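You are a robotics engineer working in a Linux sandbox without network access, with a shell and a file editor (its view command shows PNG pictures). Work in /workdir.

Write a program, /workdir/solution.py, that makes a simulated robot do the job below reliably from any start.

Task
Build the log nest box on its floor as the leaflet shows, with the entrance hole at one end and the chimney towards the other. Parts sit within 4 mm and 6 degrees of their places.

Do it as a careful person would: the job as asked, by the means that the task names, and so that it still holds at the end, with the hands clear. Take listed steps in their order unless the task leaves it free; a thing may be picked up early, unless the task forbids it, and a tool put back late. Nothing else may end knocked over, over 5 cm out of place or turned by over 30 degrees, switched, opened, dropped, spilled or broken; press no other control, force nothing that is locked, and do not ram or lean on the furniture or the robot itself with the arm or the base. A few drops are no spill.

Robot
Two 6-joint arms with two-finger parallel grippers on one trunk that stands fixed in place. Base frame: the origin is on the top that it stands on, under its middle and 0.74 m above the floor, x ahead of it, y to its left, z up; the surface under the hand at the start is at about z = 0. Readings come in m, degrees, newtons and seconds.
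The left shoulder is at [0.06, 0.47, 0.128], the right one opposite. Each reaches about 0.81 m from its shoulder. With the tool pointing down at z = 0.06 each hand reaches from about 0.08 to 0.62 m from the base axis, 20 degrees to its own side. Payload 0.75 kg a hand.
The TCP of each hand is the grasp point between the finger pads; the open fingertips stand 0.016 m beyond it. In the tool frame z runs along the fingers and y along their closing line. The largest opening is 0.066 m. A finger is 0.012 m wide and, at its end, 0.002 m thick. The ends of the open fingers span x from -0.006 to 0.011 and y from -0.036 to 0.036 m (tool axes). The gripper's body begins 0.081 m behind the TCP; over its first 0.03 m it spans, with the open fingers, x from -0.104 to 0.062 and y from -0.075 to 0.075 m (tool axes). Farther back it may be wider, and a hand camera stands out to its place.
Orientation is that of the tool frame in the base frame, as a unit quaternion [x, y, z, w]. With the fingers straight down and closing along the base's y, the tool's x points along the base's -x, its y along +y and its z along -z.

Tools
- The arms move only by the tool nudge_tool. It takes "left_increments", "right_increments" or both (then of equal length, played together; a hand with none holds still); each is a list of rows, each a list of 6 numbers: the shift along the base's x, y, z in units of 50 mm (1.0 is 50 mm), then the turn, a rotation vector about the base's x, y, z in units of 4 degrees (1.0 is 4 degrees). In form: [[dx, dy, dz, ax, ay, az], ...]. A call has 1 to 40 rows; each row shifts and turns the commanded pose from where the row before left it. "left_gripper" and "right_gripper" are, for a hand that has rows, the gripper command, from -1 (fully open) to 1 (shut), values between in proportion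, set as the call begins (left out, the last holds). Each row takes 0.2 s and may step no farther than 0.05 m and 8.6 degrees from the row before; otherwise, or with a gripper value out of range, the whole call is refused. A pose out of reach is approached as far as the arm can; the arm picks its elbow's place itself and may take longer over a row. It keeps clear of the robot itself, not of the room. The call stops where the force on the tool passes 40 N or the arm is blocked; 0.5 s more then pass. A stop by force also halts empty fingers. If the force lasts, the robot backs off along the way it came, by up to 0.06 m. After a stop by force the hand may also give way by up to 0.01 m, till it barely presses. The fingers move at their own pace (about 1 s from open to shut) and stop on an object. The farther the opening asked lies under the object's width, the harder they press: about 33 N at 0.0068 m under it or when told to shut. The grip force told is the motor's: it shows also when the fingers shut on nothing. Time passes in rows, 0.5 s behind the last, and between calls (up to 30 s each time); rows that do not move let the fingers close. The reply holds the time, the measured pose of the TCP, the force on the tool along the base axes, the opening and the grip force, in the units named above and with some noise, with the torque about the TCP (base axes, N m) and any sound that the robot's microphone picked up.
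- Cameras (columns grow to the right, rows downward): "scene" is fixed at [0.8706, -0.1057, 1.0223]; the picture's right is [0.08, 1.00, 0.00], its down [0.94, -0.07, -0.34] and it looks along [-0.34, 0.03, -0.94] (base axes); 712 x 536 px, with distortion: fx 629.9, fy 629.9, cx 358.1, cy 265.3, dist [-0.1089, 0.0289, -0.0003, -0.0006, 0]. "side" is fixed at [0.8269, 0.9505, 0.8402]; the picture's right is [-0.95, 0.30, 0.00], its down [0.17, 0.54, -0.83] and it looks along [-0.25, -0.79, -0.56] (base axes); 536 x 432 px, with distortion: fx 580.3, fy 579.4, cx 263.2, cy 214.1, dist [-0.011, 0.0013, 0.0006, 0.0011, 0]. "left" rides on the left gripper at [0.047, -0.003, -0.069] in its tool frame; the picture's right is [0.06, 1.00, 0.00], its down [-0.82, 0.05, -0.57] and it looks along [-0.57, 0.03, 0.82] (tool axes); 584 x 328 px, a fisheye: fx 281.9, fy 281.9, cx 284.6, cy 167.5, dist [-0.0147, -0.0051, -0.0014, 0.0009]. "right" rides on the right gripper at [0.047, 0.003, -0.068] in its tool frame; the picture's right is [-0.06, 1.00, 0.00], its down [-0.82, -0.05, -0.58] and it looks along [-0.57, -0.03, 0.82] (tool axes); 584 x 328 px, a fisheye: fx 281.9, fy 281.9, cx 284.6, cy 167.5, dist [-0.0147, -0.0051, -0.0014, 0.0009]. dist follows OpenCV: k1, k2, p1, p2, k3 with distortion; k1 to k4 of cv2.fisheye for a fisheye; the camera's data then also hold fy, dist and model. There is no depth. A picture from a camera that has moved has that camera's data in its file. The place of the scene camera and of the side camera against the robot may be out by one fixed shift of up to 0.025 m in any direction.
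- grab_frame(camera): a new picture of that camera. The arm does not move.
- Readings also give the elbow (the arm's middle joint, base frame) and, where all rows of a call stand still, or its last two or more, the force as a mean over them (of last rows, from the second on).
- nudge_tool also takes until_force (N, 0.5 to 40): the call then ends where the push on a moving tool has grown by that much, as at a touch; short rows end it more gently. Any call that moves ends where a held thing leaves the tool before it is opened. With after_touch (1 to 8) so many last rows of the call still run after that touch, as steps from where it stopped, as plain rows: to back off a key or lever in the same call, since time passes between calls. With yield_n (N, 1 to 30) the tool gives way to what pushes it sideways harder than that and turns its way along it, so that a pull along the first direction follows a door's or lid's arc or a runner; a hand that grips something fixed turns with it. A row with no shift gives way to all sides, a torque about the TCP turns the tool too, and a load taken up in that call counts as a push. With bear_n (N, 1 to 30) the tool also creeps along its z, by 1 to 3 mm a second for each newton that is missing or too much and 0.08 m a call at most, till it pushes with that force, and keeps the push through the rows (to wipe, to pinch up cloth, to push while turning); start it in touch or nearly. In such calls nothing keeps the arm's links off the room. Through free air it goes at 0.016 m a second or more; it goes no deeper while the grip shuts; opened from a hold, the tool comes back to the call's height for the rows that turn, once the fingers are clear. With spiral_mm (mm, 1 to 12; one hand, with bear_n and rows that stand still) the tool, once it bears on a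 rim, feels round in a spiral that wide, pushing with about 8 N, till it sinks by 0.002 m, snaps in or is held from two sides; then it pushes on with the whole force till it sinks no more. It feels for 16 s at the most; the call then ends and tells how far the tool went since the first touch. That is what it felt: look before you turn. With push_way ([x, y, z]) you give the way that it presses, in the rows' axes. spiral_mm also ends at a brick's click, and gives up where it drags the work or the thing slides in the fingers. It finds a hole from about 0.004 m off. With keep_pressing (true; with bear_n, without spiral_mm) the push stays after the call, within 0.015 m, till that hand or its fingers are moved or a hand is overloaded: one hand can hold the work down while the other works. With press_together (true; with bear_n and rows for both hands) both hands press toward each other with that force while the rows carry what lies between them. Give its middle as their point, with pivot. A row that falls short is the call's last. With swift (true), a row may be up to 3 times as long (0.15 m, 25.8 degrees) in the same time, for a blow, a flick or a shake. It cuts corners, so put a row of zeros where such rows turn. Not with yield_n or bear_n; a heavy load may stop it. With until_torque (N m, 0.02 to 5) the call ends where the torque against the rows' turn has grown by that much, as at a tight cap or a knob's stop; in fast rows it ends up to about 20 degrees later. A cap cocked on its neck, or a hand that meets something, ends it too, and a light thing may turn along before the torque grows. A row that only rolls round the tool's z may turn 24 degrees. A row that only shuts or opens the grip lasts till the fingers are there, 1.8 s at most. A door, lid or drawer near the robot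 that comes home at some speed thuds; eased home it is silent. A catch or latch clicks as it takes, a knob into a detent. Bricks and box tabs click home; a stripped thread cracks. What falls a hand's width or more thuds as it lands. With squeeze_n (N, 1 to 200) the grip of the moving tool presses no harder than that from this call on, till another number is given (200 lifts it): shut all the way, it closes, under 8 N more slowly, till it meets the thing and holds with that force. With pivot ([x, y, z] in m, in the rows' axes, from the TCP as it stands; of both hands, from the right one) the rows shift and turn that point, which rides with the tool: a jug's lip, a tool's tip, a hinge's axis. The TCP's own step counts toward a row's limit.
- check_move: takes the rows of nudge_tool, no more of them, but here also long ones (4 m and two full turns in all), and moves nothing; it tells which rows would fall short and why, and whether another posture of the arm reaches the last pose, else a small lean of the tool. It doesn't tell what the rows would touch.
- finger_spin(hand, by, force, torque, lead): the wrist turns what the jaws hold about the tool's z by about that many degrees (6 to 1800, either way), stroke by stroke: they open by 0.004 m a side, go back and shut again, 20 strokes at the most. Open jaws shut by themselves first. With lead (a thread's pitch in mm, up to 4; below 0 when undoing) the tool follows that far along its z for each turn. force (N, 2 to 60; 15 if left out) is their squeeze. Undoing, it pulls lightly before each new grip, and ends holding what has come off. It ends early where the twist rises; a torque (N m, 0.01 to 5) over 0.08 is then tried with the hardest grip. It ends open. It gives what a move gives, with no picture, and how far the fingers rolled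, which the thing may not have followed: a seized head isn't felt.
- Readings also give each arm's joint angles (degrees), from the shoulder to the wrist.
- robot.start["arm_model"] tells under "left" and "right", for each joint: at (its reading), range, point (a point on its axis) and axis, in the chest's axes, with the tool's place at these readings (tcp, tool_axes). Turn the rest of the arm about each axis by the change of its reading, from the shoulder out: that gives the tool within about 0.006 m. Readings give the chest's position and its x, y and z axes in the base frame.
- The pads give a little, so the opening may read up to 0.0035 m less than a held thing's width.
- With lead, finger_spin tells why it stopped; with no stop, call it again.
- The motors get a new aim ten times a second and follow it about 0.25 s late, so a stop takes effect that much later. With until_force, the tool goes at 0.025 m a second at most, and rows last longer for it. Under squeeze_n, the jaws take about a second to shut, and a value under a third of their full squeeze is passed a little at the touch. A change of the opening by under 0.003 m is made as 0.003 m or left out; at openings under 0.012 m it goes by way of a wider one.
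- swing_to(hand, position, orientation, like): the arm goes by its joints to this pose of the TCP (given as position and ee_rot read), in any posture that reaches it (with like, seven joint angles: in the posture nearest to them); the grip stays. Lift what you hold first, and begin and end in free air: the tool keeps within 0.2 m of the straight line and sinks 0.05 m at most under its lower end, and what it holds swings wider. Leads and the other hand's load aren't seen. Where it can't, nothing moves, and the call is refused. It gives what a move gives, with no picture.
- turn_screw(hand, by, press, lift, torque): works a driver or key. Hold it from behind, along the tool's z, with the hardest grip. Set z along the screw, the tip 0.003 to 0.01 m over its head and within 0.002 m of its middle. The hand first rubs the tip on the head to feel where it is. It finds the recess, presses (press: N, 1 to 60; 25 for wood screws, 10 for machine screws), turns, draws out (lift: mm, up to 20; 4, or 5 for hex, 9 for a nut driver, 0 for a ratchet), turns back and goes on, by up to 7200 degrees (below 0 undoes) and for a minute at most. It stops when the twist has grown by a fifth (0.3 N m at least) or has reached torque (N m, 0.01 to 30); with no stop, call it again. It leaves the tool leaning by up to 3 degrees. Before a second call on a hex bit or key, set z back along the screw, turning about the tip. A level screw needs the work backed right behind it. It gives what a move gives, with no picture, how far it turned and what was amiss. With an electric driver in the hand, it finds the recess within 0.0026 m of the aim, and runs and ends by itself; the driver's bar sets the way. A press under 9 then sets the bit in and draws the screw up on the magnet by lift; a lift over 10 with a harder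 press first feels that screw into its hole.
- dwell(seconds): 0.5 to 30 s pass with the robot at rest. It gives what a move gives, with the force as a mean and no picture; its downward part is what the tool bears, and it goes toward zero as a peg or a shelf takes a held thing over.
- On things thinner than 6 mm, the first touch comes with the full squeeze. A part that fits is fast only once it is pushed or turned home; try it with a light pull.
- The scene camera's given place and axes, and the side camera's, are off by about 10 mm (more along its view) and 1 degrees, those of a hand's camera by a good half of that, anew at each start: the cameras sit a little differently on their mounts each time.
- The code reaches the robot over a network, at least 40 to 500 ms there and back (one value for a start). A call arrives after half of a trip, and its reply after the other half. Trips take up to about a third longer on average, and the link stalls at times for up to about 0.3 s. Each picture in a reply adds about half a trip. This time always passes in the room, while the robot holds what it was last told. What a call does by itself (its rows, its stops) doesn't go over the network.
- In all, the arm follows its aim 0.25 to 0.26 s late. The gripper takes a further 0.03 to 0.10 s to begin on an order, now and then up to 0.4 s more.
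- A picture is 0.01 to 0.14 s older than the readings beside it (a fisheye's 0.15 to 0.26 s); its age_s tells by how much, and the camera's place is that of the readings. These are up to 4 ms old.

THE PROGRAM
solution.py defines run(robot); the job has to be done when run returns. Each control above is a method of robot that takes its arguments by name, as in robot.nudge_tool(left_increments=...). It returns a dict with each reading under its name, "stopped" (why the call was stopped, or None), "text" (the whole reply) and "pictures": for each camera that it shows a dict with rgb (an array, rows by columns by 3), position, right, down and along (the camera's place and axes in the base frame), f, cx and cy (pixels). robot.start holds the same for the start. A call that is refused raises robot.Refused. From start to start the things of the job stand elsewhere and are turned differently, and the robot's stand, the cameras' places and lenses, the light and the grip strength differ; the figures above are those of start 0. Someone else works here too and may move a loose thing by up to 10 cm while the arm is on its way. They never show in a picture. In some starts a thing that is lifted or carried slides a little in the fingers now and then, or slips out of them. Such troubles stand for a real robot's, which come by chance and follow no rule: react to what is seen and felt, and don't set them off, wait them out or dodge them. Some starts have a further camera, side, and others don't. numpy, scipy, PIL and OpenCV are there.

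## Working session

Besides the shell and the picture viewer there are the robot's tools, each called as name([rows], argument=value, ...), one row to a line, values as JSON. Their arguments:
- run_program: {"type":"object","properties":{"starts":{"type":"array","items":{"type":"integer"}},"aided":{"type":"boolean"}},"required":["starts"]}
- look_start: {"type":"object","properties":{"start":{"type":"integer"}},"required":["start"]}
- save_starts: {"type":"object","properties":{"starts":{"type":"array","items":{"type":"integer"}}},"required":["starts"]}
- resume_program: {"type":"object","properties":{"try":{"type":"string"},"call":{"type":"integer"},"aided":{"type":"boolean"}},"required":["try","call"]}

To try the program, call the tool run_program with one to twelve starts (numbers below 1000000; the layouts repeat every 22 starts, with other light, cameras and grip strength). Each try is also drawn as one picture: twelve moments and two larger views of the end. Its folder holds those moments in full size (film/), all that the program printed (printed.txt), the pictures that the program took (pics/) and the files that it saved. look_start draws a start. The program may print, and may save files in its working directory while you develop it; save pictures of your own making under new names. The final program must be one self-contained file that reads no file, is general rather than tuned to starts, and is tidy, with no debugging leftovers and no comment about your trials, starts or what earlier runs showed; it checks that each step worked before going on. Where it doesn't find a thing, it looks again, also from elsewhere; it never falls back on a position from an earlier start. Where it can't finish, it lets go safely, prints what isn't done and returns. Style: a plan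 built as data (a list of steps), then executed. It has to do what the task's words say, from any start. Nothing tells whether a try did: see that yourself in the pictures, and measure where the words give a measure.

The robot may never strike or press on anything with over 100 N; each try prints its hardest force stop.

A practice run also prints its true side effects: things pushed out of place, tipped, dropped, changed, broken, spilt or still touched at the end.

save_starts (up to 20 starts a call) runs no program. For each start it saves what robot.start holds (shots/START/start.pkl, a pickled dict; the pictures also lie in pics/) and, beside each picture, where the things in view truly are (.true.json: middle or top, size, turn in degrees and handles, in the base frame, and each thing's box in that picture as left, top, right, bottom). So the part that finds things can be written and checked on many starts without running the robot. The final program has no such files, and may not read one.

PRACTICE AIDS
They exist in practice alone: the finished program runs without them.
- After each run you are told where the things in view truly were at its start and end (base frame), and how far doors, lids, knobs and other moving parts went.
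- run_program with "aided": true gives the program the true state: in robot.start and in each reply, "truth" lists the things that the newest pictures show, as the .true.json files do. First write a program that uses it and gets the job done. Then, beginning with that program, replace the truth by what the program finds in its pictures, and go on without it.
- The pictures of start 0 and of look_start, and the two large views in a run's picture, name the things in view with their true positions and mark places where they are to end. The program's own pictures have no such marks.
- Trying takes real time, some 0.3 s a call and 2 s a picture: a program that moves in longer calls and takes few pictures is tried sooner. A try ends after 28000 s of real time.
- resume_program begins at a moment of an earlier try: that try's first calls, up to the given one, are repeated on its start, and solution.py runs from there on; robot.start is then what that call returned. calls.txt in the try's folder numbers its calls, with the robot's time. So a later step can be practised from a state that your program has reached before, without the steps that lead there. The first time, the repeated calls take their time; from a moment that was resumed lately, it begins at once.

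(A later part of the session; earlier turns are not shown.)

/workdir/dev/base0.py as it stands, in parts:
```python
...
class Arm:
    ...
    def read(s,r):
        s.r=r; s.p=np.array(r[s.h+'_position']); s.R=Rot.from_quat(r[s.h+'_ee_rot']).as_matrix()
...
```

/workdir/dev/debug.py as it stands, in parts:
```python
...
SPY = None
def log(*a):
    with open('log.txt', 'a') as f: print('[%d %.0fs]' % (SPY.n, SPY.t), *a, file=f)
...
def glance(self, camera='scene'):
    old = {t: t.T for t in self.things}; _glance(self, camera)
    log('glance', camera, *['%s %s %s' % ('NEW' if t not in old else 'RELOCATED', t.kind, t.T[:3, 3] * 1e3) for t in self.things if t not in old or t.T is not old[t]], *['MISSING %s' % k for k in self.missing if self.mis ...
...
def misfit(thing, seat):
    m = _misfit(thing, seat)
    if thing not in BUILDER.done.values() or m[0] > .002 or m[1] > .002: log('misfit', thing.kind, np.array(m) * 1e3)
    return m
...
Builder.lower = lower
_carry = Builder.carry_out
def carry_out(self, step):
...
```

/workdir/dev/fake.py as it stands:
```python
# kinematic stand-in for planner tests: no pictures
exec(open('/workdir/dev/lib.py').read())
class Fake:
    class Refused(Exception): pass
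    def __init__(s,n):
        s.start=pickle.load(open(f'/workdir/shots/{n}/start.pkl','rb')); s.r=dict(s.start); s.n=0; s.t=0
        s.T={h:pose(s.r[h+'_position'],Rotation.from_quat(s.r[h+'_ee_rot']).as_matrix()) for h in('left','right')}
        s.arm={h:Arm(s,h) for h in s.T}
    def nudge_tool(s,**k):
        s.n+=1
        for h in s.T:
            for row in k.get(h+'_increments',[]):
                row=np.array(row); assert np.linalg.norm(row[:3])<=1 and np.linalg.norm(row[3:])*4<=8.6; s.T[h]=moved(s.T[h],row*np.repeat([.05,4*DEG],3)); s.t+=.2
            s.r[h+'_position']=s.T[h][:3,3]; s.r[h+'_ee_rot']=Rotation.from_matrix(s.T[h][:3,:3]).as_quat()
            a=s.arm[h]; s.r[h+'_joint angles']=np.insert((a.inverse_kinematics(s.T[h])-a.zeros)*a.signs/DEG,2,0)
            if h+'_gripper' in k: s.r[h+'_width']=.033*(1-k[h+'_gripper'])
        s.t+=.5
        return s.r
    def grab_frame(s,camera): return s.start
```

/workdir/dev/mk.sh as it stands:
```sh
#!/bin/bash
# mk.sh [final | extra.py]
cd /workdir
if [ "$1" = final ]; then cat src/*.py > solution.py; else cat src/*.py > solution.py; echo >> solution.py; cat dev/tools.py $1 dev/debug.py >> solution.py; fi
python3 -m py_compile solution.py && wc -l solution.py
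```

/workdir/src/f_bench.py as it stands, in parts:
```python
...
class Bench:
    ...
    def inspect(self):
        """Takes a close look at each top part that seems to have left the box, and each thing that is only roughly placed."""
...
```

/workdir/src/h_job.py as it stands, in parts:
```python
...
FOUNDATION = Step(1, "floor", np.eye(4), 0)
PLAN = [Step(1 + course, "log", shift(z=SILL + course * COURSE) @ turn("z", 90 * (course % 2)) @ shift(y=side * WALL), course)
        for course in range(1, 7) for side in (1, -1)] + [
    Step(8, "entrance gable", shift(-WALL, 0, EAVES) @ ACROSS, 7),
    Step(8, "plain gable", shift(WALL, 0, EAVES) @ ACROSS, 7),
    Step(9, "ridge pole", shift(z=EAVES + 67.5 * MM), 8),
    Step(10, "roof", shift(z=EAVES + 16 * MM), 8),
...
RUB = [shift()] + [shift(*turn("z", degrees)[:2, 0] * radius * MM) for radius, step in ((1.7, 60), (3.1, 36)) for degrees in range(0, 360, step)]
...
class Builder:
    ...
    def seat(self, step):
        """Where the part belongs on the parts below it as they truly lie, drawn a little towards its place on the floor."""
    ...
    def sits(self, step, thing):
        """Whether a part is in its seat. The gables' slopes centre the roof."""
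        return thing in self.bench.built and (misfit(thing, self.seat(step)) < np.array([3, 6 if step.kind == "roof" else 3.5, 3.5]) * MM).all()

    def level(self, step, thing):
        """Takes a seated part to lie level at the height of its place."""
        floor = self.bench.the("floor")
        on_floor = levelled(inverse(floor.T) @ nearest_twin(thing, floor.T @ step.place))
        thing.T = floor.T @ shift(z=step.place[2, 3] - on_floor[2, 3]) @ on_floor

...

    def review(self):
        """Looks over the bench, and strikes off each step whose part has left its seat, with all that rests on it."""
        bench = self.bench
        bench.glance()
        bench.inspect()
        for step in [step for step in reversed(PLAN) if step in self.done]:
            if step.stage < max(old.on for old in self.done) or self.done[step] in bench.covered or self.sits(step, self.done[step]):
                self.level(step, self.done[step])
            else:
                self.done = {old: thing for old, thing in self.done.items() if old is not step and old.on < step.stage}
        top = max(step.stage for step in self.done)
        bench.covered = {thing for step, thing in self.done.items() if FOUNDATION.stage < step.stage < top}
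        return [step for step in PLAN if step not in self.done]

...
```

```bash
cd /workdir && python3 - <<'E'
def sub(path, old, new, count=1):
    s=open(path).read()
    assert old in s, (path, old)
    open(path,'w').write(s.replace(old,new,count))
h='src/h_job.py'
s=open(h).read()
a=s.index('    def review(self)'); b=s.index('        return [step for step in PLAN if step not in self.done]')
s=s[:a]+'''    def review(self):
        """Looks over the bench, and strikes off each top part that is not in its seat. Tells which steps are left."""
        bench, top = self.bench, max(step.stage for step in self.done)
        bench.covered = {thing for step, thing in self.done.items() if FOUNDATION.stage < step.stage < top}
        bench.glance()
        bench.inspect()
        for step in [step for step in PLAN if step in self.done and step.stage == top]:
            if self.sits(step, self.done[step]):
                self.level(step, self.done[step])
            else:
                del self.done[step]
'''+s[b:]
open(h,'w').write(s)
d='dev/debug.py'
sub(d,"if thing not in BUILDER.done.values() or m[0] > .002 or m[1] > .002:","if thing not in BUILDER.done.values() or m.max() > .002:")
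sub(d,"_carry = Builder.carry_out",'''_rub = Builder.rub
def rub(self, arm, T):
    n = SPY.n; z = arm.load.T[2, 3]; r = _rub(self, arm, T); log('RUB', arm.load.kind, SPY.n - n, None if r is None else r[:2, 3] * 1e3, 'sank %.1f' % ((z - arm.load.T[2, 3]) * 1e3)); return r
Builder.rub = rub
_carry = Builder.carry_out''')
E
export OMP_NUM_THREADS=1; cat dev/u8.py | head -50; (for n in 3 20; do python3 dev/u8.py $n | tail -3; done) & (for n in 12 13; do python3 dev/u8.py $n | tail -3; done); wait
```

```text
# dry run of the planner with perfect perception
exec(open('/workdir/dev/fake.py').read())
import traceback
class Good: poor=False; good=True; expected=100
def dry(n,verbose):
    r=Fake(n); B=Builder(r); b=B.bench
    for a in b.arms: a.sag_and_play=lambda q:(0,0); a.aim=a.inverse_kinematics(r.T[a.side]); a.learn_drag=lambda *k:None
    def survey():
        b.first_sight()
        raw=json.load(open(f'shots/{n}/pics/000_scene.true.json'))['things']
        tr=truth_things(raw); f=[t for t in tr if t.kind=='floor'][0]; d=f.T[:3,3]-b.the('floor').T[:3,3]
        keep=[t for t in b.things if t.kind in('board','leaflet','roof','chimney') or n==20 and 'gable' in t.kind]
        if n==20: tr=[t for t in tr if 'gable' not in t.kind]
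        for t in keep: t.T=shift(d[0],d[1])@t.T
        for t in tr:
            if 'gable' in t.kind: t.kind='plain gable'
        b.things=keep+tr; b.album=[View(r.start['pictures']['scene'],b.balance['scene']),View(r.start['pictures']['left'])]; b.album[0].T=shift(d[0],d[1])@b.fixed['scene']
        for k in b.missing: b.missing[k]=0
        for arm in b.arms: arm.move(arm.raised(arm.q, 80 * MM), b.parked(arm), opening=FULL_WIDTH)
    b.survey=survey; b.glance=lambda:None; b.inspect=lambda:None
    class S(dict):
        def __missing__(s,k): return Good
    b.look=lambda *a:S()
    so=Arm.set_opening
    tk=B.take; out=[]; cnt=collections.Counter()
    def take(arm,thing,g,op):
        arm.set_opening=lambda w,**k:so(arm,w or g.thickness-.002); p=apply(g.T,PINCH); z=g.T[:3,2]; cnt['hand' if b.holder(thing) else 'pick']+=1
        out.append('%s%s%s(%d,%d) o%d l%d c%d w%d'%('>' if b.holder(thing) else '',arm.side[0].upper(),thing.kind[:3],*thing.T[:2,3]*1e3,p[0]*1e3,round(np.arctan2(z[0],-z[2])/DEG),round(np.arcsin(z[1])/DEG),op*1e3)); tk(arm,thing,g,op)
    B.take=take
    B.lower=lambda arm,T:arm.move(arm.joints_for(T@inverse(arm.grip)))
    co=B.carry_out
    def carry(st):
        t1=time.time()
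        try: co(st)
        except Trouble as e:
            cnt['trouble']+=1
            print(n,'TROUBLE',st.stage,e,out[-2:],[f.name for f in traceback.extract_tb(e.__traceback__)][1:])
            if cnt['trouble']>1: raise KeyboardInterrupt
            raise
        if verbose: print(st.stage,st in B.done,out,'%.1fs'%(time.time()-t1),r.n,int(r.t)); out.clear()
    B.carry_out=carry
    t=time.time(); left='?'
    B.prepare()
    try: left=len(B.build())
    except KeyboardInterrupt: pass
    print(n,'left',left,dict(cnt),'cpu %.0f'%(time.time()-t),'sim',int(r.t),flush=True); return B
for n in sys.argv[1:]: B=dry(int(n),len(sys.argv)==2)
10 True ['Lroo(428,261) o-24 l20 c0 w52', '>Rroo(330,53) o11 l-50 c0 w52'] 2.8s 197 435
11 True ['Lchi(645,310) o0 l0 c-50 w49'] 1.5s 210 468
3 left 0 {'pick': 17, 'hand': 2} cpu 29 sim 468
10 True ['Lroo(441,254) o-24 l20 c0 w52', '>Rroo(330,54) o11 l-50 c0 w52'] 2.5s 209 448
11 True ['Lchi(658,249) o0 l40 c0 w49'] 1.8s 222 481
12 left 0 {'pick': 18, 'hand': 2} cpu 30 sim 481
10 True ['Lroo(431,261) o24 l-60 c0 w52'] 2.5s 197 424
11 True ['Lchi(660,254) o0 l40 c0 w49'] 1.4s 209 449
20 left 0 {'pick': 17, 'hand': 2} cpu 31 sim 449
10 True ['Lroo(427,261) o-24 l20 c0 w52', '>Rroo(330,53) o11 l-50 c0 w52'] 2.8s 207 445
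11 True ['Lchi(660,286) o0 l0 c40 w49'] 1.8s 220 479
13 left 0 {'pick': 18, 'hand': 2} cpu 34 sim 479
```

```bash
cd /workdir && dev/mk.sh && rm -rf /tmp/src_013 && cp -r src /tmp/src_013
```

```text
2041 solution.py
```

run_program(starts=[25,34,42,4,6,9,11,16], aided=true)

```text
start 25: the program ran to its end; ended at 866 s after 533 calls; force stops 0; side effects: none; picture: runs/013_start25/film.png
truly, at the start (base frame, m): nest box floor middle [0.439, -0.069, 0.027], turned 91.0 degrees; notched log middle [0.574, -0.211, 0.024], turned -179.0 degrees; notched log middle [0.575, -0.264, 0.024], turned -179.0 degrees; notched log middle [0.576, -0.317, 0.024], turned -179.0 degrees; notched log middle [0.577, -0.37, 0.024], turned -179.0 degrees; notched log middle [0.578, -0.423, 0.024], turned -179.0 degrees; notched log middle [0.579, -0.476, 0.024], turned -179.0 degrees; notched log middle [0.458, -0.294, 0.024], turned 91.0 degrees; notched log middle [0.406, -0.295, 0.024], turned 91.0 degrees; notched log middle [0.639, -0.065, 0.024], turned 91.0 degrees; notched log middle [0.584, -0.066, 0.024], turned 91.0 degrees; notched log middle [0.635, 0.135, 0.024], turned 91.0 degrees; notched log middle [0.426, 0.068, 0.024], turned -179.0 degrees; entrance gable middle [0.564, 0.312, 0.05], turned -77.0 degrees; plain gable middle [0.3, -0.36, 0.046], turned -151.0 degrees; ridge pole middle [0.425, 0.123, 0.02], turned 91.0 degrees
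truly, at the end (base frame, m): nest box floor middle [0.439, -0.069, 0.027], turned 91.0 degrees; notched log middle [0.441, -0.125, 0.054], turned -179.0 degrees; notched log middle [0.44, -0.125, 0.078], turned -179.0 degrees; notched log middle [0.495, -0.068, 0.09], turned -89.0 degrees; notched log middle [0.383, -0.07, 0.09], turned -89.0 degrees; notched log middle [0.44, -0.125, 0.101], turned -179.0 degrees; notched log middle [0.439, -0.013, 0.101], turned -179.0 degrees; notched log middle [0.496, -0.068, 0.066], turned -89.0 degrees; notched log middle [0.384, -0.07, 0.066], turned 91.0 degrees; notched log middle [0.438, -0.013, 0.054], turned -179.0 degrees; notched log middle [0.384, -0.07, 0.042], turned 91.0 degrees; notched log middle [0.439, -0.012, 0.078], turned -179.0 degrees; notched log middle [0.495, -0.068, 0.042], turned 91.0 degrees; entrance gable middle [0.496, -0.068, 0.14], turned -90.0 degrees; plain gable middle [0.383, -0.069, 0.14], turned -90.0 degrees; ridge pole middle [0.44, -0.069, 0.169], turned -90.0 degrees
Stage 5: the log is not where it was.
left 0

start 34: the program ran to its end; ended at 939 s after 595 calls; force stops 0; side effects: none; picture: runs/013_start34/film.png
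truly, at the start (base frame, m): nest box floor middle [0.44, -0.07, 0.027], turned 90.0 degrees; notched log middle [0.572, -0.215, 0.024], turned -180.0 degrees; notched log middle [0.572, -0.268, 0.024], turned -180.0 degrees; notched log middle [0.581, -0.314, 0.024], turned -174.0 degrees; notched log middle [0.572, -0.374, 0.024], turned -180.0 degrees; notched log middle [0.543, -0.419, 0.024], turned 0.0 degrees; notched log middle [0.572, -0.48, 0.024], turned -180.0 degrees; notched log middle [0.455, -0.295, 0.024], turned 90.0 degrees; notched log middle [0.403, -0.295, 0.024], turned 90.0 degrees; notched log middle [0.639, -0.099, 0.024], turned 85.0 degrees; notched log middle [0.585, -0.07, 0.024], turned 90.0 degrees; notched log middle [0.64, 0.13, 0.024], turned 90.0 degrees; notched log middle [0.43, 0.067, 0.024], turned -180.0 degrees; entrance gable middle [0.585, 0.13, 0.05], turned 90.0 degrees; plain gable middle [0.351, -0.4, 0.05], turned 100.0 degrees; ridge pole middle [0.43, 0.122, 0.02], turned 90.0 degrees
truly, at the end (base frame, m): nest box floor middle [0.441, -0.069, 0.027], turned 90.0 degrees; notched log middle [0.441, -0.124, 0.054], turned 180.0 degrees; notched log middle [0.441, -0.123, 0.078], turned 180.0 degrees; notched log middle [0.442, -0.011, 0.078], turned 180.0 degrees; notched log middle [0.498, -0.067, 0.09], turned -90.0 degrees; notched log middle [0.386, -0.066, 0.09], turned 90.0 degrees; notched log middle [0.441, -0.122, 0.101], turned 179.0 degrees; notched log middle [0.497, -0.068, 0.066], turned 90.0 degrees; notched log middle [0.385, -0.067, 0.066], turned 89.0 degrees; notched log middle [0.442, -0.012, 0.054], turned 0.0 degrees; notched log middle [0.385, -0.068, 0.042], turned 90.0 degrees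; notched log middle [0.442, -0.01, 0.101], turned 180.0 degrees; notched log middle [0.498, -0.068, 0.042], turned 90.0 degrees; entrance gable middle [0.498, -0.067, 0.14], turned 89.0 degrees; plain gable middle [0.385, -0.065, 0.14], turned 89.0 degrees; ridge pole middle [0.442, -0.065, 0.169], turned -91.0 degrees
left 0

start 42: the program ran to its end; ended at 739 s after 436 calls; force stops 1, the hardest at 51 N; side effects: nest log3 is still touched; picture: runs/013_start42/film.png
truly, at the start (base frame, m): nest box floor middle [0.44, -0.07, 0.027], turned 90.0 degrees; notched log middle [0.572, -0.215, 0.024], turned -180.0 degrees; notched log middle [0.572, -0.268, 0.024], turned -180.0 degrees; notched log middle [0.572, -0.321, 0.024], turned -180.0 degrees; notched log middle [0.572, -0.374, 0.024], turned -180.0 degrees; notched log middle [0.589, -0.418, 0.024], turned 7.0 degrees; notched log middle [0.572, -0.48, 0.024], turned -180.0 degrees; notched log middle [0.455, -0.295, 0.024], turned 90.0 degrees; notched log middle [0.403, -0.295, 0.024], turned 90.0 degrees; notched log middle [0.64, -0.07, 0.024], turned 90.0 degrees; notched log middle [0.595, -0.098, 0.024], turned -87.0 degrees; notched log middle [0.64, 0.13, 0.024], turned 90.0 degrees; notched log middle [0.43, 0.067, 0.024], turned -180.0 degrees; entrance gable middle [0.555, 0.131, 0.05], turned -93.0 degrees; plain gable middle [0.259, -0.362, 0.011], turned -109.0 degrees; ridge pole middle [0.43, 0.122, 0.02], turned 90.0 degrees
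truly, at the end (base frame, m): nest box floor middle [0.451, -0.07, 0.027], turned 89.0 degrees; notched log middle [0.45, -0.125, 0.054], turned 179.0 degrees; notched log middle [0.479, 0.452, 0.012], turned 0.0 degrees; notched log middle [0.336, 0.001, 0.347], turned -102.0 degrees; notched log middle [0.577, -0.38, 0.024], turned 178.0 degrees; notched log middle [0.592, -0.424, 0.024], turned 5.0 degrees; notched log middle [0.573, -0.485, 0.024], turned 178.0 degrees; notched log middle [0.507, -0.07, 0.066], turned -91.0 degrees; notched log middle [0.396, -0.068, 0.066], turned 89.0 degrees; notched log middle [0.452, -0.013, 0.054], turned -1.0 degrees; notched log middle [0.395, -0.069, 0.042], turned -91.0 degrees; notched log middle [0.451, -0.125, 0.078], turned -1.0 degrees; notched log middle [0.507, -0.071, 0.042], turned -91.0 degrees; entrance gable middle [0.575, 0.126, 0.05], turned -95.0 degrees; plain gable middle [0.259, -0.362, 0.011], turned -109.0 degrees; ridge pole middle [0.45, 0.12, 0.02], turned 88.0 degrees
Stage 2: the fingers met something on their way to the log.
Stage 3: the right arm cannot reach that far.
Stage 5: the right arm was stopped: stopped in row 7 (right hand): the held thing left the tool; the commanded pose is now the measured one.
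Stage 5: the right arm was stopped: stopped in row 5 (right hand): the held thing left the tool; the commanded pose is now the measured one.
Stage 5: the fingers met something on their way to the log.
Stage 5: the left arm was stopped: stopped in row 8 (left hand): the force on the tool passed its limit at 51 N (the readings are from after the stop); the commanded pose is now the measured one.
Stage 5: the left arm was stopped: stopped in row 24 (left hand): the arm was blocked (upper arm on something outside); the commanded pose is now the measured one.
line 518, in search
    motion = best_motion(views, [view.outline(things, 5, [item, *riders]) for view in views], colours, stack, blur)
  File "solution.py", line 502, in best_motion
    inside, outside = (sample(view.map(colour, blur), pixels[:, own] + k * inward[own]) for k in (1, -1))
    ^^^^^^^^^^^^^^^
  File "solution.py", line 502, in <genexpr>
    inside, outside = (sample(view.map(colour, blur), pixels[:, own] + k * inward[own]) for k in (1, -1))
                       ~~~~~~^^^^^^^^^^^^^^^^^^^^^^^^^^^^^^^^^^^^^^^^^^^^^^^^^^^^^^^^^^
  File "solution.py", line 292, in sample
    values = cv2.remap(image, where, None, cv2.INTER_LINEAR, borderMode=cv2.BORDER_REPLICATE)
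cv2.error: OpenCV(4.12.0) /io/opencv/modules/imgproc/src/imgwarp.cpp:1713: error: (-215:Assertion failed) dst.cols < SHRT_MAX && dst.rows < SHRT_MAX && src.cols < SHRT_MAX && src.rows < SHRT_MAX in function 'remap'

start 4: the program ran to its end; ended at 1277 s after 750 calls; force stops 0; side effects: none; picture: runs/013_start4/film.png
truly, at the start (base frame, m): nest box floor middle [0.44, -0.07, 0.027], turned 90.0 degrees; notched log middle [0.572, -0.215, 0.024], turned -180.0 degrees; notched log middle [0.572, -0.268, 0.024], turned -180.0 degrees; notched log middle [0.572, -0.321, 0.024], turned -180.0 degrees; notched log middle [0.572, -0.374, 0.024], turned -180.0 degrees; notched log middle [0.572, -0.427, 0.024], turned -180.0 degrees; notched log middle [0.572, -0.48, 0.024], turned -180.0 degrees; notched log middle [0.446, -0.284, 0.024], turned -92.0 degrees; notched log middle [0.403, -0.295, 0.024], turned 90.0 degrees; notched log middle [0.64, -0.07, 0.024], turned 90.0 degrees; notched log middle [0.585, -0.07, 0.024], turned 90.0 degrees; notched log middle [0.64, 0.13, 0.024], turned 90.0 degrees; notched log middle [0.43, 0.067, 0.024], turned -180.0 degrees; entrance gable middle [0.57, 0.152, 0.05], turned -76.0 degrees; plain gable middle [0.35, -0.295, 0.05], turned 90.0 degrees; ridge pole middle [0.43, 0.122, 0.02], turned 90.0 degrees
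truly, at the end (base frame, m): nest box floor middle [0.441, -0.07, 0.027], turned 90.0 degrees; notched log middle [0.441, -0.125, 0.054], turned 180.0 degrees; notched log middle [0.443, -0.124, 0.078], turned 180.0 degrees; notched log middle [0.443, -0.012, 0.078], turned 0.0 degrees; notched log middle [0.387, -0.068, 0.09], turned -90.0 degrees; notched log middle [0.443, -0.124, 0.101], turned -180.0 degrees; notched log middle [0.444, -0.012, 0.101], turned -180.0 degrees; notched log middle [0.498, -0.068, 0.066], turned -90.0 degrees; notched log middle [0.386, -0.068, 0.066], turned -90.0 degrees; notched log middle [0.441, -0.013, 0.054], turned 180.0 degrees; notched log middle [0.385, -0.069, 0.042], turned 90.0 degrees; notched log middle [0.499, -0.067, 0.09], turned 90.0 degrees; notched log middle [0.497, -0.069, 0.042], turned 90.0 degrees; entrance gable middle [0.5, -0.068, 0.14], turned -90.0 degrees; plain gable middle [0.387, -0.069, 0.14], turned 90.0 degrees; ridge pole middle [0.443, -0.068, 0.169], turned -90.0 degrees
Stage 4: the right arm was stopped: stopped in row 7 (right hand): the held thing left the tool; the commanded pose is now the measured one.
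left 0

start 6: the program ran to its end; ended at 948 s after 627 calls; force stops 0; side effects: none; picture: runs/013_start6/film.png
truly, at the start (base frame, m): nest box floor middle [0.435, -0.077, 0.027], turned 91.0 degrees; notched log middle [0.57, -0.22, 0.024], turned -179.0 degrees; notched log middle [0.571, -0.273, 0.024], turned -179.0 degrees; notched log middle [0.571, -0.326, 0.024], turned -179.0 degrees; notched log middle [0.593, -0.379, 0.024], turned -167.0 degrees; notched log middle [0.573, -0.432, 0.024], turned -179.0 degrees; notched log middle [0.565, -0.476, 0.024], turned -179.0 degrees; notched log middle [0.454, -0.302, 0.024], turned 91.0 degrees; notched log middle [0.402, -0.303, 0.024], turned 91.0 degrees; notched log middle [0.635, -0.074, 0.024], turned 91.0 degrees; notched log middle [0.58, -0.075, 0.024], turned 91.0 degrees; notched log middle [0.632, 0.126, 0.024], turned 91.0 degrees; notched log middle [0.423, 0.059, 0.024], turned -179.0 degrees; entrance gable middle [0.577, 0.125, 0.05], turned 91.0 degrees; plain gable middle [0.331, -0.352, 0.05], turned -88.0 degrees; ridge pole middle [0.422, 0.114, 0.02], turned 91.0 degrees
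truly, at the end (base frame, m): nest box floor middle [0.437, -0.076, 0.027], turned 91.0 degrees; notched log middle [0.439, -0.132, 0.054], turned -179.0 degrees; notched log middle [0.44, -0.131, 0.078], turned -179.0 degrees; notched log middle [0.495, -0.073, 0.09], turned -89.0 degrees; notched log middle [0.383, -0.075, 0.09], turned -89.0 degrees; notched log middle [0.441, -0.13, 0.101], turned -179.0 degrees; notched log middle [0.439, -0.018, 0.101], turned -179.0 degrees; notched log middle [0.494, -0.074, 0.066], turned 91.0 degrees; notched log middle [0.382, -0.076, 0.066], turned 91.0 degrees; notched log middle [0.437, -0.02, 0.054], turned -179.0 degrees; notched log middle [0.381, -0.077, 0.042], turned 91.0 degrees; notched log middle [0.438, -0.019, 0.078], turned -179.0 degrees; notched log middle [0.493, -0.075, 0.042], turned -89.0 degrees; entrance gable middle [0.496, -0.074, 0.14], turned 91.0 degrees; plain gable middle [0.383, -0.075, 0.14], turned -89.0 degrees; ridge pole middle [0.441, -0.075, 0.169], turned -89.0 degrees
Stage 9: the ridge pole does not go down into its place.
left 0

start 9: the program ran to its end; ended at 1178 s after 583 calls; force stops 0; side effects: none; picture: runs/013_start9/film.png
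truly, at the start (base frame, m): nest box floor middle [0.44, -0.07, 0.027], turned 90.0 degrees; notched log middle [0.572, -0.215, 0.024], turned -180.0 degrees; notched log middle [0.572, -0.268, 0.024], turned -180.0 degrees; notched log middle [0.572, -0.321, 0.024], turned -180.0 degrees; notched log middle [0.572, -0.374, 0.024], turned -180.0 degrees; notched log middle [0.543, -0.422, 0.024], turned -172.0 degrees; notched log middle [0.572, -0.48, 0.024], turned -180.0 degrees; notched log middle [0.455, -0.295, 0.024], turned 90.0 degrees; notched log middle [0.403, -0.295, 0.024], turned 90.0 degrees; notched log middle [0.64, -0.07, 0.024], turned 90.0 degrees; notched log middle [0.585, -0.07, 0.024], turned 90.0 degrees; notched log middle [0.64, 0.13, 0.024], turned 90.0 degrees; notched log middle [0.43, 0.067, 0.024], turned -180.0 degrees; entrance gable middle [0.585, 0.13, 0.05], turned 90.0 degrees; plain gable middle [0.335, -0.385, 0.05], turned -82.0 degrees; ridge pole middle [0.43, 0.122, 0.02], turned 90.0 degrees
truly, at the end (base frame, m): nest box floor middle [0.441, -0.069, 0.027], turned 90.0 degrees; notched log middle [0.44, -0.125, 0.054], turned 180.0 degrees; notched log middle [0.441, -0.125, 0.078], turned 179.0 degrees; notched log middle [0.443, -0.013, 0.078], turned 0.0 degrees; notched log middle [0.386, -0.068, 0.09], turned -91.0 degrees; notched log middle [0.441, -0.125, 0.101], turned 179.0 degrees; notched log middle [0.443, -0.013, 0.101], turned -1.0 degrees; notched log middle [0.497, -0.069, 0.066], turned -91.0 degrees; notched log middle [0.386, -0.069, 0.066], turned 89.0 degrees; notched log middle [0.442, -0.013, 0.054], turned 180.0 degrees; notched log middle [0.385, -0.069, 0.042], turned 90.0 degrees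; notched log middle [0.498, -0.07, 0.09], turned 89.0 degrees; notched log middle [0.497, -0.069, 0.042], turned 90.0 degrees; entrance gable middle [0.498, -0.07, 0.14], turned 89.0 degrees; plain gable middle [0.386, -0.069, 0.14], turned -91.0 degrees; ridge pole middle [0.442, -0.07, 0.169], turned -90.0 degrees
left 0

start 11: the program ran to its end; ended at 947 s after 609 calls; force stops 0; side effects: none; picture: runs/013_start11/film.png
truly, at the start (base frame, m): nest box floor middle [0.417, -0.065, 0.027], turned 1.0 degrees; notched log middle [0.572, -0.215, 0.024], turned -180.0 degrees; notched log middle [0.572, -0.268, 0.024], turned -180.0 degrees; notched log middle [0.572, -0.321, 0.024], turned -180.0 degrees; notched log middle [0.572, -0.374, 0.024], turned -180.0 degrees; notched log middle [0.572, -0.427, 0.024], turned -180.0 degrees; notched log middle [0.572, -0.48, 0.024], turned -180.0 degrees; notched log middle [0.455, -0.295, 0.024], turned 90.0 degrees; notched log middle [0.375, -0.323, 0.024], turned -104.0 degrees; notched log middle [0.64, -0.07, 0.024], turned 90.0 degrees; notched log middle [0.585, -0.07, 0.024], turned 90.0 degrees; notched log middle [0.64, 0.13, 0.024], turned 90.0 degrees; notched log middle [0.43, 0.067, 0.024], turned -180.0 degrees; entrance gable middle [0.585, 0.13, 0.05], turned 90.0 degrees; plain gable middle [0.292, -0.377, 0.038], turned 102.0 degrees; ridge pole middle [0.43, 0.122, 0.02], turned 90.0 degrees
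truly, at the end (base frame, m): nest box floor middle [0.418, -0.065, 0.027], turned 1.0 degrees; notched log middle [0.363, -0.065, 0.054], turned -89.0 degrees; notched log middle [0.418, -0.008, 0.066], turned -179.0 degrees; notched log middle [0.475, -0.064, 0.078], turned -89.0 degrees; notched log middle [0.42, -0.121, 0.09], turned -179.0 degrees; notched log middle [0.418, -0.009, 0.09], turned -179.0 degrees; notched log middle [0.363, -0.066, 0.101], turned -88.0 degrees; notched log middle [0.419, -0.12, 0.066], turned 1.0 degrees; notched log middle [0.363, -0.066, 0.078], turned -89.0 degrees; notched log middle [0.475, -0.063, 0.054], turned 91.0 degrees; notched log middle [0.418, -0.008, 0.042], turned -179.0 degrees; notched log middle [0.475, -0.064, 0.101], turned 92.0 degrees; notched log middle [0.42, -0.12, 0.042], turned -179.0 degrees; entrance gable middle [0.42, -0.122, 0.14], turned -178.0 degrees; plain gable middle [0.417, -0.009, 0.14], turned -178.0 degrees; ridge pole middle [0.418, -0.065, 0.169], turned 2.0 degrees
Stage 3: the way to the log is no longer free.
left 0

start 16: the program ran to its end; ended at 1165 s after 632 calls; force stops 0; side effects: none; picture: runs/013_start16/film.png
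truly, at the start (base frame, m): nest box floor middle [0.432, -0.118, 0.027], turned 90.0 degrees; notched log middle [0.565, -0.263, 0.024], turned -180.0 degrees; notched log middle [0.565, -0.316, 0.024], turned -180.0 degrees; notched log middle [0.566, -0.369, 0.024], turned -180.0 degrees; notched log middle [0.566, -0.422, 0.024], turned -180.0 degrees; notched log middle [0.566, -0.475, 0.024], turned -180.0 degrees; notched log middle [0.505, -0.528, 0.024], turned -176.0 degrees; notched log middle [0.448, -0.343, 0.024], turned 90.0 degrees; notched log middle [0.396, -0.343, 0.024], turned 90.0 degrees; notched log middle [0.632, -0.117, 0.024], turned 90.0 degrees; notched log middle [0.577, -0.118, 0.024], turned 90.0 degrees; notched log middle [0.632, 0.083, 0.024], turned 90.0 degrees; notched log middle [0.422, 0.019, 0.024], turned -180.0 degrees; entrance gable middle [0.577, 0.082, 0.05], turned 90.0 degrees; plain gable middle [0.338, -0.379, 0.05], turned 87.0 degrees; ridge pole middle [0.422, 0.074, 0.02], turned 90.0 degrees
truly, at the end (base frame, m): nest box floor middle [0.433, -0.118, 0.027], turned 90.0 degrees; notched log middle [0.434, -0.175, 0.054], turned -179.0 degrees; notched log middle [0.378, -0.12, 0.066], turned -89.0 degrees; notched log middle [0.435, -0.175, 0.078], turned -179.0 degrees; notched log middle [0.489, -0.119, 0.09], turned -89.0 degrees; notched log middle [0.377, -0.121, 0.09], turned -89.0 degrees; notched log middle [0.434, -0.176, 0.101], turned -179.0 degrees; notched log middle [0.49, -0.118, 0.066], turned -89.0 degrees; notched log middle [0.433, -0.063, 0.078], turned 1.0 degrees; notched log middle [0.433, -0.063, 0.054], turned 1.0 degrees; notched log middle [0.378, -0.119, 0.042], turned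 -90.0 degrees; notched log middle [0.432, -0.065, 0.101], turned -179.0 degrees; notched log middle [0.49, -0.118, 0.042], turned -90.0 degrees; entrance gable middle [0.489, -0.12, 0.14], turned 91.0 degrees; plain gable middle [0.376, -0.122, 0.14], turned 91.0 degrees; ridge pole middle [0.434, -0.121, 0.169], turned 91.0 degrees
Stage 4: the log is not where it was.
Stage 9: the fingers met something on their way to the ridge pole.
Stage 9: the fingers met something on their way to the ridge pole.
left 0
```

```bash
cd /workdir && ls runs/013_start42 runs/013_start42/film && grep -E "STEP|TROUBLE|STOPPED|glance .+ .+|> (lose|hunt|peer|follow|clear|put_down|take)|RUB" runs/013_start42/log.txt | cut -c1-230
```

```text
runs/013_start42:
calls.txt
film
film.png
log.txt
ov
pics
printed.txt
solution.py
tape.pkl

runs/013_start42/film:
00_0s.png
01_63s.png
02_104s.png
03_161s.png
04_200s.png
05_281s.png
06_366s.png
07_444s.png
08_494s.png
09_599s.png
10_642s.png
11_739s.png
[26 88s] === STEP 2 log [-56.   0.  30.]
[26 88s] > take right log  
[32 104s] TROUBLE the fingers met something on their way to the log
[35 113s] === STEP 2 log [-56.   0.  30.]
[35 113s] > take right log  
[62 156s] RUB log 6 [-0.9 -1.5] sank 5.2
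[70 160s] === STEP 2 log [56. -0. 30.]
[70 160s] > take right log  
[95 195s] RUB log 6 [-0.9 -1.5] sank 4.8
[103 199s] === STEP 3 log [ 0. 56. 42.]
[103 199s] > take right log  
[126 231s] RUB log 6 [-0.9 -1.5] sank 3.9
[134 235s] === STEP 3 log [  0. -56.  42.]
[134 235s] > take right log  
[161 273s] TROUBLE the right arm cannot reach that far
[164 281s] === STEP 3 log [  0. -56.  42.]
[166 286s] > take left log  
[180 314s] > take right log  
[211 365s] === STEP 4 log [-56.   0.  54.]
[211 365s] > take right log  
[234 407s] RUB log 4 [-0.8  1.5] sank 4.4
[242 411s] === STEP 4 log [56. -0. 54.]
[242 411s] > take right log  
[268 443s] === STEP 5 log [ 0. 56. 66.]
[268 443s] > take right log  
[275 457s] STOPPED stopped in row 7 (right hand): the held thing left the tool; the commanded pose is now the measured one time: 457.2
[275 457s] TROUBLE the right arm was stopped: stopped in row 7 (right hand): the held thing left the tool; the commanded pose is now the measured one
[275 457s] > lose log
[279 468s] glance scene NEW log [ 591.7 -253.1   23.6]
[279 468s] > peer 
[281 474s] === STEP 5 log [ 0. 56. 66.]
[281 474s] > take right log  
[296 501s] > take left log  
[308 524s] > put_down left
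[316 536s] === STEP 5 log [ 0. 56. 66.]
[316 536s] > take left log  
[326 555s] > take right log  
[358 610s] === STEP 5 log [  0. -56.  66.]
[358 610s] > take right log  
[369 632s] STOPPED stopped in row 5 (right hand): the held thing left the tool; the commanded pose is now the measured one time: 632.1
[369 632s] TROUBLE the right arm was stopped: stopped in row 5 (right hand): the held thing left the tool; the commanded pose is now the measured one
[369 632s] > lose log
[373 642s] glance scene NEW log [ 599.2 -346.5   23. ]
[373 642s] > peer 
[375 648s] === STEP 5 log [  0. -56.  66.]
[375 648s] > take right log  
[389 671s] > take left log  
[430 724s] TROUBLE the fingers met something on their way to the log
[433 730s] STOPPED stopped in row 8 (left hand): the force on the tool passed its limit at 51 N (the readings are from after the stop); the commanded pose is now the measured one time: 730.2
[434 736s] STOPPED stopped in row 24 (left hand): the arm was blocked (upper arm on something outside); the commanded pose is now the measured one time: 735.7
[436 739s] > follow_box 
```

View /workdir/runs/013_start42/film.png

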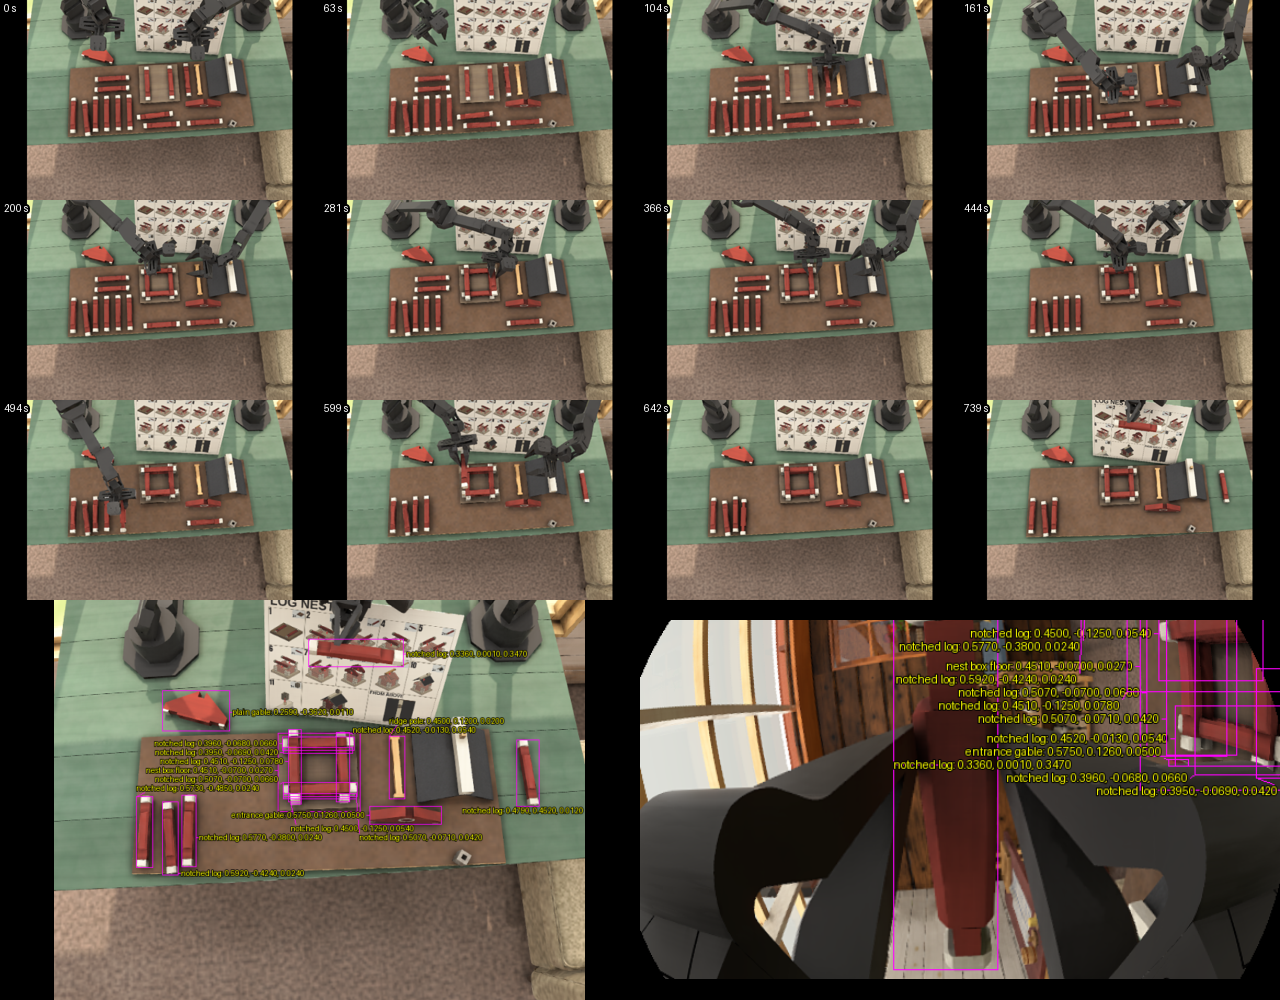

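```bash
cd /workdir && awk -F'[][ ]' '$2>=375' runs/013_start42/log.txt | cut -c1-220 | head -90
```

```text
left_joint angles: [60.6, -4.6, 0.0, 109.4, -7.3, 34.1, 4.4]
left_joint angles: [27.4, 9.3, 0.0, 88.4, 35.9, 64.0, -71.1]
[375 648s] look  r 531/565 d[ 0.4  1.8 -0.1  0.1  0.  -0.1] 0.1s
[375 648s] === STEP 5 log [  0. -56.  66.]
[375 648s] > take right log  
[376 654s]   move r 1 [ 18.4  -0.4  13.3 -31.8 -18.2 -75.2] err [-0.14 -0.88  0.89 -0.24 -0.26  0.14]
[377 654s] look  r 219/353 d[ 0.   0.8 -0.9 -0.   0.  -0. ] 0.1s
[378 656s]   move r 1 [ 0.   3.5  0.   0.6 -0.8 -0.3] err [-0.03 -0.76  0.51  0.14 -0.34 -0.5 ]
[379 657s]   move r 1 [ 0.   1.3 -1.5 -0.1  1.5  0.4] err [-0.02 -0.06  0.32  0.07 -0.14 -0.38]
[380 657s] look  r 267/383 d[ 0.1 -0.1 -0.4 -0.4 -0.  -0. ] MOVED log [ 0.1  3.3  0.   0.  -0.  -0.2] MOVED log [-0.1 -1.5  4.5 -0.6  3.6  0.1] 0.1s
[381 658s]   move r 1 [ 0.   2.3 -5.6 -0.4  6.8  0.5] err [-0.05  0.12 -0.37  0.13  0.38  0.05]
[382 658s] look  r 287/381 d[-0.  -0.1 -0.1 -0.1 -0.1 -0. ] 0.2s
[383 660s]   move r 1 [ 0.   0.8 -1.5 -0.2  1.7  0.1] err [-0.07 -0.02  0.1   0.02 -0.15  0.06]
[384 662s]   move r 2 [ 0.   2.9  0.   0.1  0.  -0.2] err [ 0.03 -0.01 -0.18  0.14  0.05 -0.17]
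[385 664s]   opening r 0.0 -> 22.1
[386 666s]   move r 1 [ 0.  -5.6  0.   0.   0.   0. ] err [-0.08  0.4  -0.46 -0.01  0.63 -0.04]
[387 666s] look  r 262/369 d[-0.3  0.4 -0.2  0.  -0.  -0.1] load 120/177 g[-0.   0.1  1.3  4.5 -0.3  0.7] 0.1s
[388 671s]   move r 1 [ 70.9  -2.9  -6.  -86.6  20.6 -15.7] err [ 0.08 -0.32 -0.37  0.06 -0.03 -0.15]
[389 671s] look  r 195/283 d[ 0.  -0.  -0.2 -0.   0.1  0. ] load 120/191 g[-0.3  0.3 -0.3 -2.6 -0.  -0.5] POOR log 1/15 w0.19 0.1s
[389 671s] > take left log  
[390 675s]   move l 3 [ -87.4   28.2  -46.3  -30.2    0.6 -128.4] err [ 65.11 -66.1   47.    45.84   1.49 112.96]
[392 675s] look  l 0/0 d[0. 0. 0. 0. 0. 0.] r 191/281 d[ 0.1 -0.1 -0.1 -0.  -0.   0. ] load 118/190 g[ 0.   0.   0.5 -0.3 -0.2 -0. ] POOR log 1/15 w0.19 0.2s
[393 677s]   move l 1 [ -65.2   70.   -48.1  -45.7   -0.9 -113.8] err [ 63.82 -70.22  48.05  46.44   1.04 112.94]
[394 678s]   move l 1 [ -63.8   70.2  -48.1  -46.4   -1.  -112.9] err [ 63.16 -70.39  48.04  46.67   2.07 112.77]
[395 679s]   move l 1 [ -63.2   70.4  -48.   -46.7   -2.1 -112.8] err [ 64.73 -70.55  47.87  45.16   2.67 113.96]
[396 681s]   move l 1 [ -64.7   70.6  -47.9  -45.2   -2.7 -114. ] err [ 99.07 -71.54  47.85  20.07   2.19 137.46]
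[398 681s] look  l 0/0 d[0. 0. 0. 0. 0. 0.] r 190/281 d[ 0.   0.  -0.1 -0.  -0.   0. ] load 113/189 g[ 0.1 -0.1  0.2 -0.2  0.4  0.2] POOR log 2/15 w0.19 0.2s
[399 683s]   move l 1 [ -99.1   72.5  -49.7  -19.9   -0.9 -137.8] err [101.85 -72.83  49.73  17.62   2.23 139.94]
[400 684s]   move l 1 [-101.8   72.8  -49.7  -17.6   -2.2 -139.9] err [102.14 -73.05  49.42  17.53   3.37 140.34]
[401 685s]   move l 1 [-102.1   73.1  -49.4  -17.5   -3.4 -140.3] err [ 97.56 -73.72  49.04  20.26   3.97 137.54]
[402 686s]   move l 1 [ -97.6   73.7  -49.   -20.3   -4.  -137.5] err [ 97.77 -74.5   48.97  20.05   5.04 137.32]
[404 686s] look  l 0/0 d[0. 0. 0. 0. 0. 0.] r 190/275 d[ 0.  -0.  -0.1 -0.  -0.   0. ] load 114/184 g[ 0.1  0.1 -0.1  0.2 -0.7 -0.2] POOR log 1/15 w0.19 0.2s
[405 688s]   move l 1 [ -98.    74.   -48.5  -19.6   -5.8 -137.9] err [101.55 -74.38  48.04  17.33   7.44 139.73]
[406 690s]   move l 1 [-101.5   74.4  -48.   -17.3   -7.4 -139.7] err [100.5  -74.8   47.91  17.68   8.09 139.2 ]
[407 691s]   move l 1 [-100.5   74.8  -47.9  -17.7   -8.1 -139.2] err [ 99.19 -75.43  47.84  18.49   8.81 138.32]
[408 692s]   move l 1 [ -99.2   75.4  -47.8  -18.5   -8.8 -138.3] err [ 99.19 -75.83  47.36  18.36  10.11 138.41]
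[410 692s] look  l 0/0 d[0. 0. 0. 0. 0. 0.] r 186/276 d[-0.  -0.  -0.1  0.  -0.   0. ] load 110/184 g[-0.  -0.   0.6  0.3 -0.4 -0.1] POOR log 0/15 w0.19 0.2s
[411 694s]   move l 1 [ -99.4   75.7  -47.3  -18.   -10.5 -138.8] err [ 99.02 -75.88  46.83  18.05  11.56 138.11]
[412 695s]   move l 1 [ -99.    75.9  -46.8  -18.1  -11.6 -138.1] err [ 98.38 -76.37  46.67  18.3   12.24 137.85]
[413 696s]   move l 1 [ -98.4   76.4  -46.7  -18.3  -12.2 -137.9] err [ 97.12 -76.88  46.48  18.7   13.24 137.08]
[414 698s]   move l 1 [ -97.1   76.9  -46.5  -18.7  -13.2 -137.1] err [ 97.42 -77.3   46.    18.35  14.78 137.  ]
[416 698s] look  l 14/14 d[-0.2 -0.5 -0.6 -0.1  0.1 -0.1] r 178/276 d[ 0.  -0.  -0.1 -0.   0.   0. ] load 103/184 g[ 0.   0.1  0.6 -0.3 -0.4 -0.1] POOR log 0/15 w0.19 0.2s
[417 699s]   move l 1 [ -97.5   77.4  -46.3  -18.1  -14.8 -137.8] err [ 97.31 -77.63  45.98  18.26  15.46 137.58]
[418 700s]   move l 1 [ -97.3   77.6  -46.   -18.3  -15.5 -137.6] err [ 97.39 -77.98  45.55  18.1   16.82 137.85]
[419 702s]   move l 1 [ -97.4   78.   -45.6  -18.1  -16.8 -137.8] err [ 97.18 -78.53  45.43  18.24  17.38 137.59]
[420 703s]   move l 1 [ -97.2   78.5  -45.4  -18.2  -17.4 -137.6] err [ 96.9  -78.82  44.73  18.15  18.97 137.54]
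[425 710s]   move l 2 [   0.   103.8    0.  -277.3   -7.8  -20.5] err [-77.48 -90.48 -16.67 311.55  25.03 -28.61]
[430 724s]   move l 2 [   0.    62.6    0.  -104.7  -50.   -60.3] err [127.61 -83.15   1.97  38.11  49.89 142.78]
[430 724s] TROUBLE the fingers met something on their way to the log
[430 724s] > recover
[432 728s]   move l 1 [-187.9   59.3  -17.   117.6   20.6  -88.9] err [141.08 -79.12  42.67 -98.82 -56.86  80.05]
[432 728s] > park left 
[433 730s] STOPPED stopped in row 8 (left hand): the force on the tool passed its limit at 51 N (the readings are from after the stop); the commanded pose is now the measured one time: 730.2
left_joint angles: [-110.4, -88.1, 0.0, 118.3, 73.4, 113.0, -71.8]
[433 730s] > recover
[434 736s] STOPPED stopped in row 24 (left hand): the arm was blocked (upper arm on something outside); the commanded pose is now the measured one time: 735.7
left_joint angles: [-39.3, -68.1, 0.0, 111.9, 22.4, 110.1, -24.6]
[434 736s] > recover
[434 736s] > park left 
[435 739s]   move l 1 [  0.7  52.8 -15.   22.4 -21.7 -24.5] err [ -6.97  10.67 -11.47  -2.49  -3.85  -5.17]
[436 739s] > follow_box 
[436 739s] Traceback (most recent call last):
cv2.error: OpenCV(4.12.0) /io/opencv/modules/imgproc/src/imgwarp.cpp:1713: error: (-215:Assertion failed) dst.cols < SHRT_MAX && dst.rows < SHRT_MAX && src.cols < SHRT_MAX && src.rows < SHRT_MAX in function 'remap'
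```

```bash
cd /workdir && cat > dev/tr.sh <<'E'
#!/bin/bash
# one-line digests of runs
for d in "$@"; do echo "== $d  steps $(grep -c '=== STEP' $d/log.txt) lowers $(grep -c LOWER $d/log.txt) rubs $(grep -c RUB $d/log.txt) failedrubs $(grep RUB $d/log.txt | grep -c None) takes $(grep -c '> take' $d/log.txt)"
grep -E "TROUBLE|glance .+ .+|> (lose|hunt|follow|clear|put_down)|END False|Error" $d/log.txt | cut -c1-130; done
E
chmod +x dev/tr.sh; dev/tr.sh runs/013_start{25,34,4,6,9,11,16}
```

```text
== runs/013_start25  steps 18 lowers 20 rubs 3 failedrubs 0 takes 20
[230 398s] glance scene RELOCATED log [560.4 106.9  23.5]
[230 398s] TROUBLE the log is not where it was
== runs/013_start34  steps 18 lowers 23 rubs 7 failedrubs 0 takes 20
[151 263s] glance scene RELOCATED log [ 598.5 -472.5   23.5]
[331 499s] > clear_away entrance gable
[340 519s] > put_down left 
[347 530s] === END False cpu 4
== runs/013_start4  steps 22 lowers 27 rubs 9 failedrubs 0 takes 28
[162 311s] TROUBLE the right arm was stopped: stopped in row 7 (right hand): the held thing left the tool; the commanded pose is n
[162 311s] > lose log
[166 323s] glance scene NEW log [ 451.5 -280.8   23.6]
[464 802s] === END False cpu 8
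[465 802s] > clear_away log
[475 822s] > put_down left 
[485 841s] === END False cpu 3
[488 846s] > clear_away entrance gable
[499 866s] > put_down right 
[506 878s] === END False cpu 3
== runs/013_start6  steps 18 lowers 23 rubs 9 failedrubs 0 takes 20
[528 773s] TROUBLE the ridge pole does not go down into its place
== runs/013_start9  steps 18 lowers 20 rubs 4 failedrubs 0 takes 22
[521 1052s] === END False cpu 10
== runs/013_start11  steps 19 lowers 23 rubs 7 failedrubs 2 takes 21
[129 245s] TROUBLE the way to the log is no longer free
[392 578s] > clear_away entrance gable
[401 592s] > put_down left 
[408 608s] === END False cpu 3
== runs/013_start16  steps 22 lowers 25 rubs 7 failedrubs 2 takes 23
[200 376s] glance scene RELOCATED log [ 410.8 -437.3   23.6]
[200 376s] TROUBLE the log is not where it was
[352 629s] > clear_away entrance gable
[361 646s] > put_down left 
[369 665s] === END False cpu 3
[453 822s] TROUBLE the fingers met something on their way to the ridge pole
[464 852s] TROUBLE the fingers met something on their way to the ridge pole
[590 1081s] > put_down left
[597 1093s] === END False cpu 2
```

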